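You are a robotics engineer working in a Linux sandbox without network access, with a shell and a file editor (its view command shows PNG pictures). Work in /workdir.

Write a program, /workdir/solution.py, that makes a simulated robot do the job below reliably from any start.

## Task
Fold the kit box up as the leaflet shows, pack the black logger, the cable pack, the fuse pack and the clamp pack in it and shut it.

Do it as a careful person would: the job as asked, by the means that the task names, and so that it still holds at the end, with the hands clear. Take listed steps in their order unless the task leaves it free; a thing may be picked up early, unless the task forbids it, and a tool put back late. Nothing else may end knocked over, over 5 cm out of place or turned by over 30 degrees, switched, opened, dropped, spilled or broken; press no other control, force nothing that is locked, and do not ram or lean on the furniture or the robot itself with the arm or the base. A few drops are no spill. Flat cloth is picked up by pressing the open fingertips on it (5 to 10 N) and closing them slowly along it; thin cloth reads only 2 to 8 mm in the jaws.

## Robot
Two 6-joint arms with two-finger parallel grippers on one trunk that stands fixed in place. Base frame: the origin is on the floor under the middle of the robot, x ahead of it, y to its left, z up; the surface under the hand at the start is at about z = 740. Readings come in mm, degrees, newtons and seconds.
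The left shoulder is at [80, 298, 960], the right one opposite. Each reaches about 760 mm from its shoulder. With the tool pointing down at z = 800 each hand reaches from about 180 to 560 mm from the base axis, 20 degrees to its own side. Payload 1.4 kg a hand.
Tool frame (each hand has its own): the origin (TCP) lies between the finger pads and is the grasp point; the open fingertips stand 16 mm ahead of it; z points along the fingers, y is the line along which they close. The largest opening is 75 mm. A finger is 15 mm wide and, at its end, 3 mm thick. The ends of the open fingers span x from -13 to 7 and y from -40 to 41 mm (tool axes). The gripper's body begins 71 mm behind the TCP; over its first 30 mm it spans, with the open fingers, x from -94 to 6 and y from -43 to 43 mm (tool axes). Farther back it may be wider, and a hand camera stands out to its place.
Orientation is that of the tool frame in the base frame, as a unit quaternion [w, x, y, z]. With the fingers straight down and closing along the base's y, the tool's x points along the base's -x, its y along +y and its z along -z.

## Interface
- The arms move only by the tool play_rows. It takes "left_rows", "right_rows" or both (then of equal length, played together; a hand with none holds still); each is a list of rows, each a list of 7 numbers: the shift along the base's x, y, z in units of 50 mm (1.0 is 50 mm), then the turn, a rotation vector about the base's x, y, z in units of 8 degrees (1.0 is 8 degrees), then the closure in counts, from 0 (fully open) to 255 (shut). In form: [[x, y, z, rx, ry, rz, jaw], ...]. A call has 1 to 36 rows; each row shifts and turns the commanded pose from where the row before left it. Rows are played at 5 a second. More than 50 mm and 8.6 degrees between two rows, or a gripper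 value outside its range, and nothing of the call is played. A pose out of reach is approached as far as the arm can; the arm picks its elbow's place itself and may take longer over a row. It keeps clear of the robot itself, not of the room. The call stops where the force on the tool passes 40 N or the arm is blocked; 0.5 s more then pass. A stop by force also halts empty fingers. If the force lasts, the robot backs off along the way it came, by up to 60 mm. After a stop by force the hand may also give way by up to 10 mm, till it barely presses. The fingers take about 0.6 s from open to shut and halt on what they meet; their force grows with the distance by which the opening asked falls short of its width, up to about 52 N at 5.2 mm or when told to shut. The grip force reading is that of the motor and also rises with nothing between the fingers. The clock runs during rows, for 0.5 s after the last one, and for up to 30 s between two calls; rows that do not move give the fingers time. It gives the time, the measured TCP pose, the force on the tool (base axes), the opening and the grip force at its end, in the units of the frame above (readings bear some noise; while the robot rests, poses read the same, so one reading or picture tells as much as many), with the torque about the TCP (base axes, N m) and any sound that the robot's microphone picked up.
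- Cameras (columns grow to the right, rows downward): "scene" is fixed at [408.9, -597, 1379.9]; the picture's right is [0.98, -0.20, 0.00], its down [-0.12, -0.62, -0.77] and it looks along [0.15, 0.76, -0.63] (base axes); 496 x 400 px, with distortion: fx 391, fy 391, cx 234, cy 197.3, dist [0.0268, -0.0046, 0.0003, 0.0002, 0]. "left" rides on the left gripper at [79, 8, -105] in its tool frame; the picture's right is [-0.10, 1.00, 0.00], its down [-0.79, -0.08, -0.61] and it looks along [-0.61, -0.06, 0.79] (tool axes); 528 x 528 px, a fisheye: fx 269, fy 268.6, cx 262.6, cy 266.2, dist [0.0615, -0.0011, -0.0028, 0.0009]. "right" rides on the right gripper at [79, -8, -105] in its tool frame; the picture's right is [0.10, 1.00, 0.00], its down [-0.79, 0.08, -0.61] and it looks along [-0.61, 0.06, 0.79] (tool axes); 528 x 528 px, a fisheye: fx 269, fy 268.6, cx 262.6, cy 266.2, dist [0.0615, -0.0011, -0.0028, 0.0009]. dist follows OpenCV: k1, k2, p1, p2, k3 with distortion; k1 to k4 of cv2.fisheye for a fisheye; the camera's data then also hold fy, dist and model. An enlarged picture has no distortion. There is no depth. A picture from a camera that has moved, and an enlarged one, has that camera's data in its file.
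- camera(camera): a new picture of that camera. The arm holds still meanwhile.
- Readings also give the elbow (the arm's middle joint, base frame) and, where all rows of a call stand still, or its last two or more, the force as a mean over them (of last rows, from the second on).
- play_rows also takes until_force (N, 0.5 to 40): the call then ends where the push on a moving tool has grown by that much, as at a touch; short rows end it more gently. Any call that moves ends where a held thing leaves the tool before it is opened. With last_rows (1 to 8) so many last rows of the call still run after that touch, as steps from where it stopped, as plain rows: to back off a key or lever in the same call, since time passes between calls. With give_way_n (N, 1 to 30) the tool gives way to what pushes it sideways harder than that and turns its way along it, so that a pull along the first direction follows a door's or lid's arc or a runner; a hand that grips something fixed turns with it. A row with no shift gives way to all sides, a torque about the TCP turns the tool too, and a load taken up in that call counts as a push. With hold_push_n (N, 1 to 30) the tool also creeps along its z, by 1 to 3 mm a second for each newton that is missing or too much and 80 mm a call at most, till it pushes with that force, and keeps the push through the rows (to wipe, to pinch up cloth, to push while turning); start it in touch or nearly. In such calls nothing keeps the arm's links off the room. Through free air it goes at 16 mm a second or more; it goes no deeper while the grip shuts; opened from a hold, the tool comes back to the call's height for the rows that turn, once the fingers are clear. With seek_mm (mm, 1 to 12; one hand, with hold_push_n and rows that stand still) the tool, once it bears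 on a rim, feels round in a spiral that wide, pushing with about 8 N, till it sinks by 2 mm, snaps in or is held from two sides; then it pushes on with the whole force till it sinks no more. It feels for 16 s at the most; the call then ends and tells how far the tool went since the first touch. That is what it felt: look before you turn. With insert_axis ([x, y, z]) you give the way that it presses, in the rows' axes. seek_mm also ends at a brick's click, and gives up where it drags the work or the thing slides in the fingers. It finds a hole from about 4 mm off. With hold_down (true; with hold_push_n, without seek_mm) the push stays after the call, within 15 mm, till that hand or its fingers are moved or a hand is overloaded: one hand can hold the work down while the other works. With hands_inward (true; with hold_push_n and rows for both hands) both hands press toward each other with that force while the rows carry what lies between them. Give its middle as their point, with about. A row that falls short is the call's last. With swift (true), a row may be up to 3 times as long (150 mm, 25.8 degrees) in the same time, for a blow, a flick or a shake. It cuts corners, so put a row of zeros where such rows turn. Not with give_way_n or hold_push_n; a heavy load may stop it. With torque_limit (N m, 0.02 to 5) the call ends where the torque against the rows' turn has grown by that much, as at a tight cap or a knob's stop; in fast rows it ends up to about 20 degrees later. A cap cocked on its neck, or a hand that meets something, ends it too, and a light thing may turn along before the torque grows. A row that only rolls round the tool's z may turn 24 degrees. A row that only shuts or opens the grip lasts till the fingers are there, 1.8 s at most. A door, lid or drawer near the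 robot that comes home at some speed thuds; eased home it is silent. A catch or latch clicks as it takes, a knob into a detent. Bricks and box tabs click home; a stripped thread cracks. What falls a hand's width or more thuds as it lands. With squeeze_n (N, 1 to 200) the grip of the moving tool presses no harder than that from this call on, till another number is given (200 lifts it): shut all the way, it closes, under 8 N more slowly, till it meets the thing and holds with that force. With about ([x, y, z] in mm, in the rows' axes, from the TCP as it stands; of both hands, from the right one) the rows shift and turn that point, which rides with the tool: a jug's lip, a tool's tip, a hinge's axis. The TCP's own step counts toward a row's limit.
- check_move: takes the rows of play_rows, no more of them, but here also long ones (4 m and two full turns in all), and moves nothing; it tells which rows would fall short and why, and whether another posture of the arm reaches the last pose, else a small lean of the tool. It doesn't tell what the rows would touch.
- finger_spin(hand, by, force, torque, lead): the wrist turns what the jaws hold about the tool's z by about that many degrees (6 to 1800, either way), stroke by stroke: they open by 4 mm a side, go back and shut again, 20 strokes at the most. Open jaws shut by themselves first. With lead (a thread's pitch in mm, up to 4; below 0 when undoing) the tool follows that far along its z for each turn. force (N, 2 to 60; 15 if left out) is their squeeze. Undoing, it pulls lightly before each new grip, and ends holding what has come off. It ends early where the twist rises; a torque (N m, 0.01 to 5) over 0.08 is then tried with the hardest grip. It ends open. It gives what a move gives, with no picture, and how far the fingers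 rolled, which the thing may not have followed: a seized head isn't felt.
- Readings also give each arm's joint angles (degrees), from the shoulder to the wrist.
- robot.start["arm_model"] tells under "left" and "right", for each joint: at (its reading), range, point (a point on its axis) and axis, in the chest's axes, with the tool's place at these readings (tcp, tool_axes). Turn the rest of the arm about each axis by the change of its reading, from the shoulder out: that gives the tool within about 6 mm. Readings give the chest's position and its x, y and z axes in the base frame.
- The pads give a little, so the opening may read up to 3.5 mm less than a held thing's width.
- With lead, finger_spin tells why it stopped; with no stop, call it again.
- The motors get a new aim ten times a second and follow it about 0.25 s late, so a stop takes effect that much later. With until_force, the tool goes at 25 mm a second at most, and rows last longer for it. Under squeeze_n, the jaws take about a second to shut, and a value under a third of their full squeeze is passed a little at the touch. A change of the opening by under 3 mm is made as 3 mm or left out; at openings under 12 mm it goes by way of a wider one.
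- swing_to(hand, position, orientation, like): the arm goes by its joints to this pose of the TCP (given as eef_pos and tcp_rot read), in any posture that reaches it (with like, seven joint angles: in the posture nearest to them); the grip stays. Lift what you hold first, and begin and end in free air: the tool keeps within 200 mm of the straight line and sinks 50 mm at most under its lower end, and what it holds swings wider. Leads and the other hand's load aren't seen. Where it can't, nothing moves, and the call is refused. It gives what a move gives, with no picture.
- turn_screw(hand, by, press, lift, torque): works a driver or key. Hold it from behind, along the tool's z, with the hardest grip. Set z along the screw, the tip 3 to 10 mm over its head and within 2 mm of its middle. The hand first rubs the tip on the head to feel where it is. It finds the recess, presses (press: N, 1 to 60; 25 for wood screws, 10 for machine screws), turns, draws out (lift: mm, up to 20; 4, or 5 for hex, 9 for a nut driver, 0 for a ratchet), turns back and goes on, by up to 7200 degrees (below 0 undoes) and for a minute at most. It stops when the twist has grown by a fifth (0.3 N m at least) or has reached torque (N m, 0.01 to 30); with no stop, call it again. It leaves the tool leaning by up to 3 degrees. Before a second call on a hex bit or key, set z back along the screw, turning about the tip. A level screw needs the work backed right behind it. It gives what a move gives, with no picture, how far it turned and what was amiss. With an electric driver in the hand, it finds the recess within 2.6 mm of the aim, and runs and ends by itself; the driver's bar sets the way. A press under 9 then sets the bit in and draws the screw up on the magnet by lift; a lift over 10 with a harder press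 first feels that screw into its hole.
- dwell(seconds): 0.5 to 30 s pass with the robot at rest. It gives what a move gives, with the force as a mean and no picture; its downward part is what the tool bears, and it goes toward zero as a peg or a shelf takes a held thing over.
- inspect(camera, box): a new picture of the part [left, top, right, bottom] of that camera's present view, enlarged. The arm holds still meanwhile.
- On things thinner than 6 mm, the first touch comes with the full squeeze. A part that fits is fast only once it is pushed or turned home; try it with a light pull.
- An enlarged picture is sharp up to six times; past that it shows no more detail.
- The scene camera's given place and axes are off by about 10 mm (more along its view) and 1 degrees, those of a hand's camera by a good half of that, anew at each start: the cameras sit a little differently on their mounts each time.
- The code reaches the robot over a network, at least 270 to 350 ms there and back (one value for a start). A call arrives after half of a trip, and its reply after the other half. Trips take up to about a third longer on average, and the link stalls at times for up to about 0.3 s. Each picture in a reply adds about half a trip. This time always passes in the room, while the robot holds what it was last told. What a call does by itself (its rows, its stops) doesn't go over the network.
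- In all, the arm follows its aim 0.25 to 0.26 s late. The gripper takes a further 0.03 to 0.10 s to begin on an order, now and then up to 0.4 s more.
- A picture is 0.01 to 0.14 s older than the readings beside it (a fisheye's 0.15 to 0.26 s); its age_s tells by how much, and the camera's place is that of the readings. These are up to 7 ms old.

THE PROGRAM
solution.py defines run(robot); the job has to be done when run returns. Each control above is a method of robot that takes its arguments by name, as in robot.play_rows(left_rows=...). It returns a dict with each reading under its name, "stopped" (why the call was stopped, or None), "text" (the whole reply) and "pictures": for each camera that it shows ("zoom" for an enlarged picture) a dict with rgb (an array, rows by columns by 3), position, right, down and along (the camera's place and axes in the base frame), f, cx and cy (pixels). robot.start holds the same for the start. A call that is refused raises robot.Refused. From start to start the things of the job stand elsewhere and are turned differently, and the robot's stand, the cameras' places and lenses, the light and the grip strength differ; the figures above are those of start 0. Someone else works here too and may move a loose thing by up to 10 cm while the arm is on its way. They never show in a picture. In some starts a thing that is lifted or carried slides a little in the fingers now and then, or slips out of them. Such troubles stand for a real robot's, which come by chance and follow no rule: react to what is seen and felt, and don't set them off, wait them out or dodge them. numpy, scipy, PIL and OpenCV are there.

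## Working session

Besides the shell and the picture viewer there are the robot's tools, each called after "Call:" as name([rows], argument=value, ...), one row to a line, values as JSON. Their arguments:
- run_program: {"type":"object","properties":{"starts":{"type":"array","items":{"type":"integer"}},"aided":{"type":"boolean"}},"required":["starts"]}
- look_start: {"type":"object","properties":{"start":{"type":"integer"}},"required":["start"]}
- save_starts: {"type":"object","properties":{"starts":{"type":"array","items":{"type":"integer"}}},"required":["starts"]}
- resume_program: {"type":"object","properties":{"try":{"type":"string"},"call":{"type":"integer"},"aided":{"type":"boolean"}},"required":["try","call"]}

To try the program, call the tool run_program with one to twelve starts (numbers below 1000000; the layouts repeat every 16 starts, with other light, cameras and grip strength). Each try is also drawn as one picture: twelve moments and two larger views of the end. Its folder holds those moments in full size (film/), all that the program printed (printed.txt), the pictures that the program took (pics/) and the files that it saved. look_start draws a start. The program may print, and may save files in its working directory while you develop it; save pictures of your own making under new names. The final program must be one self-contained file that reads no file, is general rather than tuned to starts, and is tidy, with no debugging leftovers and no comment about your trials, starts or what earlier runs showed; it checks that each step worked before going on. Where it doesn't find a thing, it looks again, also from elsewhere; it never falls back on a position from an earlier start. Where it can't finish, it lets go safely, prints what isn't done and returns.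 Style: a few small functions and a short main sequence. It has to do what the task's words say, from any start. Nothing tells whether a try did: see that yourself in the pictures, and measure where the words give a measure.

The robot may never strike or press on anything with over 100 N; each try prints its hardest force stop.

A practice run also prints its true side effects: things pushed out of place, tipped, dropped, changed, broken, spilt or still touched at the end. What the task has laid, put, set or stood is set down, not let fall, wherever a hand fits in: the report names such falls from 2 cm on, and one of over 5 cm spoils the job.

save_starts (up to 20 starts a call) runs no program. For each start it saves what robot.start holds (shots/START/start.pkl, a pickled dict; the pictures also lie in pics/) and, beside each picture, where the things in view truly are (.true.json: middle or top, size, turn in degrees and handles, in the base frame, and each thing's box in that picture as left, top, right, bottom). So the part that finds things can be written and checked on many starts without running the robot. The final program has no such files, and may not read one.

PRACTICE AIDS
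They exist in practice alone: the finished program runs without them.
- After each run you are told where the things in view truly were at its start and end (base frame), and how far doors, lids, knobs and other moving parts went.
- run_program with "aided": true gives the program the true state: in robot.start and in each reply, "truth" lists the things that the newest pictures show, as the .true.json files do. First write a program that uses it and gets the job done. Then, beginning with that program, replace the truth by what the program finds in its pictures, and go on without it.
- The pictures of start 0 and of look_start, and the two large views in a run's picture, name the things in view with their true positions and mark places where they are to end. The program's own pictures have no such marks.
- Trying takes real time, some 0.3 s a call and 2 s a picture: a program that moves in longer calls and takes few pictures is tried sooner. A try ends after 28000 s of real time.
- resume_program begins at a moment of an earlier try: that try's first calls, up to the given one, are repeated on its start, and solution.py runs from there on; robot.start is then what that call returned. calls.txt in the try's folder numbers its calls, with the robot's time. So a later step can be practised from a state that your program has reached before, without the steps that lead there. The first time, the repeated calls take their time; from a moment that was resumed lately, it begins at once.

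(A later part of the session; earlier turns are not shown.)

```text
truly, at the start (base frame, mm): kit box middle [346.0, 183.0, 741.0], turned 153.0 degrees; black logger middle [345.0, -210.0, 749.0], turned -23.0 degrees; kit box inside top [345.0, 181.0, 743.0], turned 153.0 degrees; cable pack middle [532.0, -251.0, 749.0], turned 174.0 degrees; fuse pack middle [247.0, 401.0, 748.0], turned 104.0 degrees; clamp pack middle [344.0, 457.0, 749.0], turned -165.0 degrees; folded blue t-shirt middle [357.0, -486.0, 769.0], turned -89.0 degrees; folded blue t-shirt middle [374.0, -481.0, 749.0], turned -91.0 degrees; kit box right side middle [243.0, 236.0, 741.0], turned to 0.0 degrees (shut 90.0, open 0.0); kit box right front ear middle [294.0, 336.0, 741.0], turned to -0.0 degrees (shut 90.0, open 0.0); kit box front wall middle [397.0, 282.0, 741.0], turned to -0.0 degrees (shut 90.0, open 0.0); kit box wall top middle [410.0, 307.0, 741.0], turned to -0.0 degrees (shut 90.0, open 0.0); kit box inner wall middle [422.0, 331.0, 741.0], turned to -0.0 degrees (shut 90.0, open 0.0); kit box right back ear middle [192.0, 138.0, 741.0], turned to 0.0 degrees (shut 90.0, open 0.0); kit box back wall middle [295.0, 84.0, 741.0], turned to -0.0 degrees (shut 90.0, open 0.0); kit box left side middle [449.0, 130.0, 741.0], turned to 0.0 degrees (shut 90.0, open 0.0)
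truly, at the end (base frame, mm): folded blue t-shirt middle [357.0, -486.0, 769.0], turned -89.0 degrees; kit box wall top middle [365.0, 121.0, 791.0], turned to 87.9 degrees (shut 90.0, open 0.0); folded blue t-shirt middle [374.0, -481.0, 749.0], turned -91.0 degrees; kit box front wall middle [365.0, 124.0, 766.0], turned to 89.4 degrees (shut 90.0, open 0.0); kit box inner wall middle [366.0, 117.0, 767.0], turned to 91.3 degrees (shut 90.0, open 0.0); kit box lid flap middle [367.0, 113.0, 770.0], turned to 86.8 degrees (shut 90.0, open 0.0); kit box back wall middle [396.0, -48.0, 766.0], turned to 87.4 degrees (shut 90.0, open 0.0); kit box lid middle [381.0, 31.0, 790.0], turned to 92.8 degrees (shut 90.0, open 0.0); kit box right lid wing middle [295.0, 19.0, 771.0], turned to 90.5 degrees (shut 90.0, open 0.0); kit box right side middle [290.0, 22.0, 766.0], turned to 90.0 degrees (shut 90.0, open 0.0); kit box left side middle [470.0, 55.0, 766.0], turned to 89.5 degrees (shut 90.0, open 0.0)
truly, parts that move: kit box right side turns from 90 (shut) to 0 (open) degrees: 0 at the start, -0.1 to 139.3 on the way, 90 at the end; kit box right front ear turns from 90 (shut) to 0 (open) degrees: -0 at the start, -6.1 to 165.5 on the way, 89.6 at the end; kit box front wall turns from 90 (shut) to 0 (open) degrees: -0 at the start, -0.6 to 90.5 on the way, 89.4 at the end; kit box wall top turns from 90 (shut) to 0 (open) degrees: -0 at the start, -0 to 97.7 on the way, 87.9 at the end; kit box inner wall turns from 90 (shut) to 0 (open) degrees: -0 at the start, -0 to 109.8 on the way, 91.3 at the end; kit box right back ear turns from 90 (shut) to 0 (open) degrees: 0 at the start, -6.3 to 165.2 on the way, 89.4 at the end; kit box back wall turns from 90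 (shut) to 0 (open) degrees: -0 at the start, -1.9 to 90.5 on the way, 87.4 at the end; kit box left side turns from 90 (shut) to 0 (open) degrees: 0 at the start, -0.2 to 148.4 on the way, 89.5 at the end

start 1015: the program ran to its end; ended at 1521 s after 557 calls; force stops 0; side effects: none; picture: runs/111_start1015/film.png
truly, at the start (base frame, mm): kit box middle [420.0, 97.0, 741.0], turned 148.0 degrees; black logger middle [368.0, -262.0, 749.0], turned -9.0 degrees; kit box inside top [419.0, 96.0, 743.0], turned 148.0 degrees; cable pack middle [264.0, -296.0, 749.0], turned -1.0 degrees; fuse pack middle [284.0, 385.0, 748.0], turned -162.0 degrees; clamp pack middle [298.0, 290.0, 749.0], turned 3.0 degrees; kit box lid middle [305.0, -87.0, 741.0], turned to 0.0 degrees (shut 90.0, open 0.0); kit box left lid wing middle [393.0, -146.0, 741.0], turned to 0.0 degrees (shut 90.0, open 0.0); kit box back wall middle [361.0, 3.0, 741.0], turned to -0.0 degrees (shut 90.0, open 0.0); kit box lid flap middle [251.0, -174.0, 741.0], turned to 0.0 degrees (shut 90.0, open 0.0); kit box right side middle [321.0, 158.0, 741.0], turned to 0.0 degrees (shut 90.0, open 0.0); kit box right lid wing middle [213.0, -34.0, 741.0], turned to 0.0 degrees (shut 90.0, open 0.0); kit box right front ear middle [380.0, 254.0, 741.0], turned to -0.0 degrees (shut 90.0, open 0.0); kit box left back ear middle [460.0, -58.0, 741.0], turned to 0.0 degrees (shut 90.0, open 0.0); kit box right back ear middle [263.0, 64.0, 741.0], turned to 0.0 degrees (shut 90.0, open 0.0); kit box front wall middle [478.0, 192.0, 741.0], turned to -0.0 degrees (shut 90.0, open 0.0)
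truly, at the end (base frame, mm): kit box middle [379.0, 48.0, 741.0], turned -168.0 degrees; kit box inside top [379.0, 46.0, 743.0], turned -168.0 degrees; kit box wall top middle [361.0, 129.0, 791.0], turned to 88.2 degrees (shut 90.0, open 0.0); kit box front wall middle [360.0, 132.0, 766.0], turned to 89.4 degrees (shut 90.0, open 0.0); kit box inner wall middle [362.0, 125.0, 767.0], turned to 90.9 degrees (shut 90.0, open 0.0); kit box lid flap middle [363.0, 121.0, 764.0], turned to 85.0 degrees (shut 90.0, open 0.0); kit box right back ear middle [334.0, -47.0, 765.0], turned to 89.5 degrees (shut 90.0, open 0.0); folded blue t-shirt middle [407.0, -536.0, 769.0], turned -89.0 degrees; kit box back wall middle [397.0, -38.0, 766.0], turned to 87.6 degrees (shut 90.0, open 0.0); folded blue t-shirt middle [424.0, -531.0, 749.0], turned -91.0 degrees; kit box lid middle [380.0, 41.0, 787.0], turned to 94.7 degrees (shut 90.0, open 0.0); kit box right side middle [290.0, 28.0, 766.0], turned to 91.0 degrees (shut 90.0, open 0.0); kit box right lid wing middle [295.0, 25.0, 768.0], turned to 92.1 degrees (shut 90.0, open 0.0); kit box left side middle [468.0, 67.0, 766.0], turned to 89.7 degrees (shut 90.0, open 0.0); kit box left lid wing middle [464.0, 61.0, 768.0], turned to 92.8 degrees (shut 90.0, open 0.0)
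truly, parts that move: kit box lid turns from 90 (shut) to 0 (open) degrees: 0 at the start, -0.7 to 94.8 on the way, 94.7 at the end; kit box left lid wing turns from 90 (shut) to 0 (open) degrees: 0 at the start, -2.1 to 155.8 on the way, 92.8 at the end; kit box back wall turns from 90 (shut) to 0 (open) degrees: -0 at the start, -1.5 to 90.5 on the way, 87.6 at the end; kit box lid flap turns from 90 (shut) to 0 (open) degrees: 0 at the start, -13 to 137.5 on the way, 85 at the end; kit box right side turns from 90 (shut) to 0 (open) degrees: 0 at the start, -3.6 to 140.6 on the way, 91 at the end; kit box right lid wing turns from 90 (shut) to 0 (open) degrees: 0 at the start, -1.7 to 154.2 on the way, 92.1 at the end; kit box right front ear turns from 90 (shut) to 0 (open) degrees: -0 at the start, -8.2 to 166.3 on the way, 89.6 at the end; kit box left back ear turns from 90 (shut) to 0 (open) degrees: 0 at the start, -25.2 to 164.4 on the way, 89.4 at the end

start 1016: the program ran to its end; ended at 1281 s after 464 calls; force stops 0; side effects: none; picture: runs/111_start1016/film.png
truly, at the start (base frame, mm): kit box middle [458.0, 143.0, 741.0], turned 174.0 degrees; black logger middle [324.0, -292.0, 749.0], turned -65.0 degrees; kit box inside top [457.0, 141.0, 743.0], turned 174.0 degrees; cable pack middle [586.0, -237.0, 749.0], turned -127.0 degrees; fuse pack middle [287.0, 111.0, 748.0], turned 69.0 degrees; clamp pack middle [430.0, 415.0, 749.0], turned 179.0 degrees; kit box right lid wing middle [328.0, -65.0, 741.0], turned to 0.0 degrees (shut 90.0, open 0.0); kit box right side middle [342.0, 155.0, 741.0], turned to 0.0 degrees (shut 90.0, open 0.0); kit box right front ear middle [354.0, 267.0, 741.0], turned to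 -0.0 degrees (shut 90.0, open 0.0); kit box lid middle [434.0, -73.0, 741.0], turned to 0.0 degrees (shut 90.0, open 0.0); kit box right back ear middle [330.0, 45.0, 741.0], turned to 0.0 degrees (shut 90.0, open 0.0); kit box front wall middle [470.0, 253.0, 741.0], turned to -0.0 degrees (shut 90.0, open 0.0); kit box lid flap middle [423.0, -174.0, 741.0], turned to 0.0 degrees (shut 90.0, open 0.0); kit box wall top middle [473.0, 281.0, 741.0], turned to -0.0 degrees (shut 90.0, open 0.0); kit box back wall middle [445.0, 32.0, 741.0], turned to -0.0 degrees (shut 90.0, open 0.0); kit box inner wall middle [476.0, 308.0, 741.0], turned to -0.0 degrees (shut 90.0, open 0.0)
truly, at the end (base frame, mm): kit box middle [368.0, 59.0, 741.0], turned -170.0 degrees; black logger middle [321.0, 80.0, 752.0], turned -171.0 degrees; kit box inside top [369.0, 58.0, 743.0], turned -170.0 degrees; cable pack middle [586.0, -237.0, 749.0], turned -127.0 degrees; fuse pack middle [296.0, 386.0, 748.0], turned 93.0 degrees; clamp pack middle [430.0, 415.0, 749.0], turned 179.0 degrees; kit box lid flap middle [399.0, -109.0, 930.0], turned to 83.0 degrees (shut 90.0, open 0.0); kit box right lid wing middle [309.0, -95.0, 855.0], turned to 92.3 degrees (shut 90.0, open 0.0); kit box wall top middle [354.0, 142.0, 791.0], turned to 88.2 degrees (shut 90.0, open 0.0); kit box lid middle [396.0, -96.0, 845.0], turned to 33.4 degrees (shut 90.0, open 0.0); kit box front wall middle [353.0, 145.0, 766.0], turned to 89.4 degrees (shut 90.0, open 0.0); kit box inner wall middle [354.0, 138.0, 767.0], turned to 90.9 degrees (shut 90.0, open 0.0); kit box left lid wing middle [477.0, -65.0, 855.0], turned to 95.2 degrees (shut 90.0, open 0.0); kit box right side middle [278.0, 43.0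, 766.0], turned to 89.1 degrees (shut 90.0, open 0.0); folded blue t-shirt middle [457.0, -536.0, 769.0], turned -89.0 degrees; kit box right back ear middle [320.0, -34.0, 766.0], turned to 88.7 degrees (shut 90.0, open 0.0)
truly, parts that move: kit box right lid wing turns from 90 (shut) to 0 (open) degrees: 0 at the start, -1.8 to 154.7 on the way, 92.3 at the end; kit box right side turns from 90 (shut) to 0 (open) degrees: 0 at the start, -0.1 to 137.7 on the way, 89.1 at the end; kit box right front ear turns from 90 (shut) to 0 (open) degrees: -0 at the start, -3.3 to 165.4 on the way, 89.6 at the end; kit box lid turns from 90 (shut) to 0 (open) degrees: 0 at the start, -0.8 to 51.4 on the way, 33.4 at the end; kit box right back ear turns from 90 (shut) to 0 (open) degrees: 0 at the start, -3.9 to 165.2 on the way, 88.7 at the end; kit box front wall turns from 90 (shut) to 0 (open) degrees: -0 at the start, -0.3 to 90.5 on the way, 89.4 at the end; kit box lid flap turns from 90 (shut) to 0 (open) degrees: 0 at the start, -14.3 to 139.4 on the way, 83 at the end; kit box wall top turns from 90 (shut) to 0 (open) degrees: -0 at the start, -0 to 97.5 on the way, 88.2 at the end
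Stopped: the black logger could not be put in the box. Not done: packing, shutting the box.
```

```bash
cd /workdir && ls && wc -l *.py && cat runs/111_start1016/printed.txt && cat runs/111_start1013/printed.txt && ls runs/111_start1016/pics | tail -40
```

```text
act.py
bench.py
box.py
cal.pkl
cal.py
core.py
dbg.py
dry.py
e1.py
e2.py
e3.py
ed.py
fold.py
fv.py
kin.py
lg.sh
lib0.py
lq.sh
main.py
mk.py
mont.py
off.py
old
pack.py
pics
runs
shots
solution.py
start0
table.py
tv.py
v
vis0.py
x1.py
x2.py
   142 act.py
     6 bench.py
   231 box.py
   101 cal.py
   395 core.py
   141 dbg.py
    47 dry.py
     6 e1.py
     6 e2.py
     4 e3.py
     6 ed.py
   392 fold.py
     8 fv.py
    47 kin.py
    94 lib0.py
   219 main.py
     9 mk.py
    12 mont.py
    20 off.py
   240 pack.py
  1829 solution.py
   109 table.py
    16 tv.py
    52 vis0.py
    15 x1.py
    11 x2.py
  4158 total
Stopped: the black logger could not be put in the box. Not done: packing, shutting the box.
Stopped: the box could not be made out. Not done: shutting the box.
431_right.json
431_right.png
438_right.json
438_right.png
442_right.json
442_right.png
445_right.json
445_right.png
450_right.json
450_right.png
454_right.json
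454_right.png
457_right.json
457_right.png
463_right.json
463_right.png
468_right.json
468_right.png
471_right.json
471_right.png
477_right.json
477_right.png
481_right.json
481_right.png
484_right.json
484_right.png
490_right.json
490_right.png
494_right.json
494_right.png
497_right.json
497_right.png
503_right.json
503_right.png
507_right.json
507_right.png
510_right.json
510_right.png
516_right.json
516_right.png
```

```bash
cd /workdir && cat pack.py main.py
```

```text
# ---------------------------------------------------------------- moving packs

SHUTTING = 380, 30, 10
SLOTS = {"black logger": (-37, 30), "cable pack": (-34, -31), "fuse pack": (44, -32), "clamp pack": (40, 30)}


def hand_for(pose):
    return "left" if pose[1, 3] > 0 else "right"


def safe_height(box, start, end):
    """How high a hand with a pack has to go between two frames to clear the box."""
    rims = box.rims().reshape(-1, 3)
    way = np.linspace(start[:2, 3], end[:2, 3], 20)
    near = np.linalg.norm(rims[:, None, :2] - way, axis=2).min(1) < 62
    return rims[near, 2].max(initial=TABLE + 20) - TABLE + 30


def fly(body, box, hand, pose, jaw=None):
    """Take an empty hand to a pose high above the table."""
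    height = max(110, safe_height(box, body.arms[hand].place(), pose) + 10)
    body.move({hand: way_to(body, hand, pose, jaw, height)}, step=45, turn=8, rest=2)


def sight(body, box, table, name, near, hand):
    """Look at a place from close by. Gives the frame of the pack if it lies there."""
    spot = np.clip(near[:3, 3], (300, -450, 0), (750, table.side - 115, np.inf))
    radius = np.linalg.norm((spot - body.arms[hand].points[0])[:2])
    view = backed(reaching(body, hand, spot, np.interp(radius, (300, 380, 620), (-5, 5, 34))), 115)
    with suppress(Trouble):
        fly(body, box, hand, at_height(view, safe_height(box, view, view)), OPEN)
    pose, quality = fit_pack(body, name, body.picture(hand), near)
    return pose if quality > 0.5 else None


def overview(body, box, x, y, lean):
    shots = []
    for hand in HANDS:
        fly(body, box, hand, reaching(body, hand, vec(x, y * side_of(hand), TABLE + 240), lean), OPEN)
        shots.append(body.picture(hand))
    return shots


def find_pack(body, box, table, name, hand=None):
    """Look for a pack where it last was, then from other places over the whole table."""
    spots, shots = [table.packs[name]], []
    for view in ((300, 270, 10), (380, 190, 20), (330, 310, 25), None):
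        for spot in spots:
            eye = hand or hand_for(spot)
            pose = sight(body, box, table, name, spot, eye)
            if pose is not None:
                table.packs[name] = pose
                return eye
            fly(body, box, eye, parked(eye))
        if view:
            shots += overview(body, box, *view)
            spots, hand = table.spots(body, name, shots) + [box.pose @ frame(Z * CARD)], None
    raise Trouble(f"the {name} was not found")


def obstacles(box, table, name):
    """Points on the standing parts of the box and on the other packs."""
    rims = box.rims().reshape(-1, 3)
    tops = [corners(other, pose)[4:] for other, pose in table.packs.items() if other != name]
    edges = [np.linspace(top, np.roll(top, 1, 0), 6).reshape(-1, 3) for top in tops]
    return np.vstack([rims[rims[:, 2] > TABLE + 10], *edges])


def touched(pose, jaw, points, margin=0):
    """How many of the points lie within the hand, or within a margin round its upper part."""
    x, y, depth = (apply(inverse(pose), points) * [1, 1, -1]).T
    margin = margin * np.clip((depth - 70) / 40, 0, 1)
    across = abs(y) < np.minimum(jaw / 2 + 4 + 0.25 * depth, 50) + margin
    along = (x > np.maximum(-8 - depth, -98) - margin / 3) & (x < np.where(depth > 112, 104, 9) + margin / 3)
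    return int(((depth > -3) & across & along).sum())


class Grasp:
    """One way to take a pack: across its width or length, with the hand leaning to its camera's side by `tilt`."""

    def __init__(self, name, turn, tilt, spare):
        self.name, self.width = name, SIZES[name][1 if turn % 180 == 0 else 0]
        self.jaw = min(OPEN, self.width + spare)
        tip = vec(10 * sin(abs(tilt)) - 4, 0, 5 + max(0, -tilt) / 12)
        self.grip = frame(R=rot(Z * turn)) @ tool(tip, vec(sin(tilt), 0, -cos(tilt)), -X)

    def way(self, start, goal):
        ends = start @ self.grip, goal @ self.grip
        return [ends[0]] + [raised(blend(*ends, t), 60) for t in (0, 0.33, 0.66, 1)] + [ends[1]]

    def cost(self, arm, way, points, side):
        hits = touched(way[0], self.jaw, points, 30) + touched(way[-1], self.width + 12, points)
        wrist = arm.chain(arm.posture(way[0])[0])[1][4]
        beyond = max(side, *apply(way[0], HULL)[:, 1] + 10, wrist[1] + 70) - side
        return 3 * hits + 2 * int(beyond) + strain(arm, way)


def best_grasp(body, box, table, name, hand, goals, turns, tilts):
    """The grasp and the goal that suit the arm and keep the hand clear, and what they still cost."""
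    points, start, plans = obstacles(box, table, name), table.packs[name], []
    for tilt, spare, goal, turn, half in product(tilts, (26, 12), goals, turns, (0, 180)):
        grasp, end = Grasp(name, turn, tilt, spare), goal @ frame(R=rot(Z * half))
        way = grasp.way(start, end)
        if way[-1][0, 0] < 0.5:
            cost = grasp.cost(body.arms[hand], way, points, table.side)
            if cost == 0 and body.allows(hand, way[1::-1] + way[1:]):
                return cost, grasp, end
            plans.append((cost, grasp, end, way))
    for cost, grasp, end, way in sorted(plans, key=lambda plan: plan[0])[:10]:
        if body.allows(hand, way[1::-1] + way[1:]):
            return cost, grasp, end
    return np.inf, None, None


def pick_up(body, box, hand, grasp, pose):
    grip = pose @ grasp.grip
    fly(body, box, hand, backed(grip, 72), OPEN)
    seen, quality = fit_pack(body, grasp.name, body.picture(hand), pose)
    miss = gap(pose, seen)
    if quality < 0.45 or np.linalg.norm(miss[:2]) > 20:
        raise Trouble(f"the {grasp.name} has moved")
    grip = frame(miss[:3]) @ grip
    body.move({hand: [Stop(raised(grip, 35), grasp.jaw)]})
    go(body, hand, grip, height=0)
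    body.move({hand: [Stop(grip, 0)]}, rest=6, squeeze_n=25)
    if abs(body.arms[hand].width - grasp.width + 1) > 5:
        raise Trouble(f"the {grasp.name} is not in the jaws")


def set_down(body, hand, grasp, goal):
    grip = goal @ grasp.grip
    down = [Stop(raised(grip, h)) for h in (50, 35, 22, 12, 6, 2, 0)]
    body.move({hand: down + [Stop(grip, push=-Z * 3)]}, step=20, rest=2)
    body.move({hand: [Stop(grip), Stop(grip, grasp.width + 12), Stop(grip), Stop(raised(grip, 25)), Stop(raised(grip, 75))]})


def carry_pack(body, box, hand, grasp, goal):
    """Take the held pack over its goal, no higher than is needed."""
    here, there = body.arms[hand].place(), goal @ grasp.grip
    height = safe_height(box, here, there)
    body.move({hand: [Stop(at_height(here, height)), Stop(at_height(there, height))]}, step=22, turn=5)
    check_grip(body, hand, grasp.width - 8, grasp.name)


def check_box(body, box, hand):
    seen = box.bent({})
    track(body, seen, [body.picture(hand)], {}, 0.88)
    if np.linalg.norm(gap(box.pose, seen.pose)[:2]) > 14:
        raise Trouble("the box has been moved")


def move_pack(body, box, table, hand, grasp, goal):
    """Take a pack to its goal. If that goes wrong with the pack still held, it is put back."""
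    start = table.packs[grasp.name]
    pick_up(body, box, hand, grasp, start)
    try:
        carry_pack(body, box, hand, grasp, goal)
        if goal[2, 3] > TABLE + 1:
            check_box(body, box, hand)
        set_down(body, hand, grasp, goal)
    except Trouble:
        if abs(body.arms[hand].width - grasp.width) < 6:
            carry_pack(body, box, hand, grasp, start)
            set_down(body, hand, grasp, start)
        raise
    table.packs[grasp.name] = goal


def free_places(body, table, name, hand, busy):
    """Places in easy reach, near a pack, where it would lie clear of the busy part of the table."""
    others = [cover(corners(other, pose)) for other, pose in table.packs.items() if other != name]
    taken = busy | ~table.free | cv2.dilate(np.max(others, 0), block(50, 50))
    radius = distances(body.arms[hand].points[0])
    cost = distances(table.packs[name][:, 3]) + 2 * np.maximum(0, abs(YS) - 340)
    places = []
    for yaw, size in ((0, SIZES[name][:2] + (16, 30)), (90, SIZES[name][1::-1] + (30, 16))):
        usable = (cv2.dilate(taken, block(*size)) == 0) & (radius > 255) & (radius < 450)
        usable &= (XS > 300)[:, None] & (YS < table.side - 60)
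        if usable.any():
            i, j = np.unravel_index(np.where(usable, cost, np.inf).argmin(), cost.shape)
            places.append(on_table(XS[i], YS[j], yaw))
    return places


def set_aside(body, box, table, name, hand, busy):
    """Move a pack to a free place. Where it lies too far out or in, it is taken with the hand leaning."""
    places = free_places(body, table, name, hand, busy)
    turns = (0, 180, 90, 270) if SIZES[name][0] < 63 else (0, 180)
    best = best_grasp(body, box, table, name, hand, places, turns, (12, 0, 24, -15, 36, -32))
    if best[0] > 70:
        raise Trouble(f"the {name} cannot be moved")
    move_pack(body, box, table, hand, *best[1:])


def clear_way(body, box, table, goal, doubt=0):
    """Move the packs aside that lie where the blank is to slide, or where the hands work on it."""
    parts = [Box(blend(box.pose, goal, t)).rims() for t in np.linspace(0, 1, 12)]
    busy = cover(*[panel for rims in parts for panel in np.split(rims, CUTS)],
                 apply(goal, [(-25, 0, 0), (-25, 220, 0), (45, 220, 0), (45, 0, 0)]))

    def in_way(name, margin):
        return (busy & cv2.dilate(cover(corners(name, table.packs[name])), block(2 * margin, 2 * margin))).any()

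    for name in SIZES:
        if in_way(name, doubt):
            for _ in range(4):
                hand = find_pack(body, box, table, name)
                if not in_way(name, 8):
                    break
                with recovering(body):
                    set_aside(body, box, table, name, hand, cv2.dilate(busy, block(30, 30)))
                park(body, hand)
            park(body, hand)


def slot_of(box, name):
    return box.pose @ frame((*SLOTS[name], CARD))


def lies_in_slot(box, table, name):
    """Whether a pack lies near its slot, and clear of where the wings and the flap come down."""
    pose = table.packs[name]
    x, y, _ = apply(inverse(box.pose), corners(name, pose)).T
    return np.linalg.norm(gap(slot_of(box, name), pose)[:2]) < 15 and abs(x).max() < 80 and abs(y).max() < 69


def stow(body, box, table, name, hand, limit):
    """Take a pack to its slot, or to a handier place first if that costs more than `limit`. Tells whether it went well."""
    with recovering(body):
        cost, *plan = best_grasp(body, box, table, name, hand, [slot_of(box, name)], (0, 180), (12, 0, 24))
        inside = abs(apply(inverse(box.pose), table.packs[name][:3, 3])[:2]).max() < 90
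        if cost < limit + 150 * inside:
            move_pack(body, box, table, hand, *plan)
        else:
            busy = cover(box.rims(), Box(on_table(*SHUTTING), box.angles).rims())
            set_aside(body, box, table, name, hand, cv2.dilate(busy, block(110, 110)))
        return True
    return False


# ---------------------------------------------------------------- the job

def attempts(count, what):
    """Count the tries at a step, and give up the job after the last."""
    yield from range(count)
    raise Trouble(what)


def work_place(box, table, inset):
    """Where both arms can work on the blank, with its middle at least `inset` from the table's edge."""
    return on_table(max(385, table.edge + inset), np.clip(box.pose[1, 3], 75, 165))


def slide_blank(body, box, table, goal):
    """Bring the blank to a place unless it lies near it."""
    for count in attempts(10, "the blank could not be moved"):
        miss = gap(box.pose, goal)
        if np.linalg.norm(miss[:2]) < 14 + 2 * count and abs(miss[5]) < 5 + count / 2:
            return
        if count == 0:
            clear_way(body, box, table, goal)
        with recovering(body):
            drag(body, box, goal)
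            park(body, "right")
        look(body, box)


def fold_side(body, box, table, s):
    side, bends = ("side", s), 0
    for _ in attempts(12, "a side would not stand up"):
        if bends >= 2 and box.angles[side] > 74:
            return
        slide_blank(body, box, table, work_place(box, table, 122))
        with recovering(body):
            if box.angles[side] > 33:
                overbend_side(body, box, s, 152 + 3 * min(bends, 1))
                bends += 1
            elif box.angles[side] > 14:
                lever_side(body, box, s)
            elif box.angles["front ear", s] > 12:
                twist_side(body, box, s)
            else:
                lift_ear(body, box, s)
        look(body, box, {side: (0, 95), ("front ear", s): (-12, 40), ("back ear", s): (-12, 12)})


def lay_out(body, box, table):
    goal = work_place(box, table, 122)
    clear_way(body, box, table, goal, 40)
    look(body, box)
    slide_blank(body, box, table, goal)


def fold_sides(body, box, table):
    for s in (NEAR, FAR):
        fold_side(body, box, table, s)


def fold_ears(body, box, table):
    """Turn the ears in, a pair at a time, and again if the blank gave way meanwhile."""
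    for name in ("back ear", "front ear"):
        for _ in attempts(6, "an ear would not turn in"):
            ears = [(name, s) for s in (FAR, NEAR) if box.angles[name, s] < 77]
            if not ears:
                break
            slide_blank(body, box, table, work_place(box, table, 95))
            hand, other = sorted(HANDS, key=lambda h: ear_grip(body, box, h, ears[0])[0])
            park(body, hand)
            with recovering(body):
                press_down(body, box, other)
                for ear in ears:
                    turn_ear(body, box, hand, ear)
                park(body, hand)
                lift_off(body, other)
                park(body, other)
            before = box.pose
            look(body, box, {ear: (0, 95) for ear in ears})
            if abs(gap(before, box.pose)[5]) > 6:
                box.angles.update({ear: min(box.angles[ear], 72) for ear in ears})


def close_front(body, box):
    """Raise the front wall and roll the inner wall in, while the right hand holds the box."""
    park(body, "left")
    held = hold_side(body, box)
    look(body, box, y=100)
    if box.angles["front"] < 22:
        raise_front(body, box, held)
        look(body, box, {"front": (0, 70)}, y=100)
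    if box.angles["front"] < 22:
        raise Trouble("the front wall did not come up")
    body.move({"right": [Stop(held, push=-Z * 18)]})
    roll_front(body, box)
    squeeze_front(body, box)
    park(body, "left")
    let_go(body, "right")
    park(body, "right")


def fold_front(body, box, table):
    """Work on the front wall till its tabs are heard to click home."""
    body.clicks = 0
    for _ in attempts(7, "the front wall would not lock"):
        if box.angles["front"] < 10:
            slide_blank(body, box, table, work_place(box, table, 95))
        with recovering(body):
            if box.angles["front"] < 78:
                close_front(body, box)
            else:
                go(body, "left", holding(box).pose, 40)
                squeeze_front(body, box)
            look(body, box, y=30)
            press_front(body, box)
        if body.clicks:
            box.angles.update(dict.fromkeys(("front", "top", "inner", *product(("side", "front ear"), (NEAR, FAR))), 90))
            return look(body, box)
        look(body, box, {"front": (0, 92), "top": (0, 92), "inner": (0, 110)}, y=60)


def crease_lid(body, box, table):
    """Work through the lid's creases, each time on the first that is not yet bent enough."""
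    pushed = False
    for count in attempts(14, "the lid would not fold"):
        angles, ranges = box.angles, {"back": (0, 60), "lid": (0, 70)}
        wings = [s for s in (FAR, NEAR) if angles["wing", s] < 80 and angles["flap"] < 40]
        edges_done = not wings and angles["flap"] > 68
        if edges_done and angles["back"] > 29:
            return
        jammed, pushed = pushed and angles["back"] < 9, False
        with recovering(body):
            if count % 2:
                press_front(body, box)
            if jammed:
                free_back(body, box)
            take_hold(body, box)
            if angles["lid"] < 18 and angles["back"] < 10 and angles["flap"] < 40:
                raise_lid(body, box)
            elif edges_done or angles["back"] < (29 if len(wings) == 2 else 14):
                carry(body, box, on_table(385, 90))
                pushed = True
                raise_back(body, box, 85 if edges_done else 96)
            elif wings:
                ranges["wing", wings[0]] = (0, 100)
                carry(body, box, on_table(372, 60, -35) if wings[0] == FAR else on_table(385, 65, -18))
                turn_wing(body, box, wings[0])
            else:
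                ranges["flap"] = (0, 92)
                carry(body, box, on_table(400, 90))
                turn_flap(body, box)
            release(body, box)
            park(body, "right", height=250)
        look(body, box, ranges, y=20)


def settle_box(body, box, table):
    """Bring the open box to where both hands can fill and shut it, with its lid clear of the packs behind it."""
    x, y, yaw = SHUTTING
    overhang = -Box(on_table(0, 0, yaw), box.angles).rims()[..., 1].min()
    clear = [pose[1, 3] + overhang + 108 for pose in table.packs.values() if pose[1, 3] < -70]
    goal = on_table(x, min(max([y] + clear), 150), yaw)
    for _ in attempts(5, "the box could not be moved"):
        miss = gap(box.pose, goal)
        if np.linalg.norm(miss[:2]) < 18 and abs(miss[5]) < 7:
            return park(body, "left")
        with recovering(body):
            take_hold(body, box)
            carry(body, box, goal)
            release(body, box)
        look(body, box, y=30)


def fill_box(body, box, table):
    with recovering(body):
        press_front(body, box)
    for name in SLOTS:
        hand = None
        for count in attempts(8, f"the {name} could not be put in the box"):
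            if hand is None:
                settle_box(body, box, table)
            hand = find_pack(body, box, table, name, hand)
            if lies_in_slot(box, table, name):
                break
            if not stow(body, box, table, name, hand, 15 + 15 * count):
                hand = None
                look(body, box, y=30)
        fly(body, box, hand, parked(hand))
        look(body, box, y=30)


def shut_box(body, box, table):
    for _ in attempts(5, "the lid would not stay shut"):
        if box.angles["back"] + box.angles["lid"] < 120:
            crease_lid(body, box, table)
            settle_box(body, box, table)
        with recovering(body):
            lower_lid(body, box)
            tuck_flap(body, box)
        look(body, box, {"back": (0, 92), "lid": (0, 96), "flap": (20, 92)}, y=30)
        if box.angles["back"] + box.angles["lid"] > 173 and box.angles["flap"] > 45:
            return park(body, "left")


STAGES = {"laying the blank ready": lay_out, "folding the sides": fold_sides, "turning the ears in": fold_ears,
          "locking the front wall": fold_front, "folding the lid": crease_lid, "packing": fill_box,
          "shutting the box": shut_box}


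def run(robot):
    body, to_do = Body(robot), list(STAGES)
    try:
        box, table = survey(body)
        for name, stage in STAGES.items():
            stage(body, box, table)
            to_do.remove(name)
    except (Trouble, robot.Refused) as why:
        withdraw(body)
        print(f"Stopped: {why}. Not done: {', '.join(to_do)}.")
```

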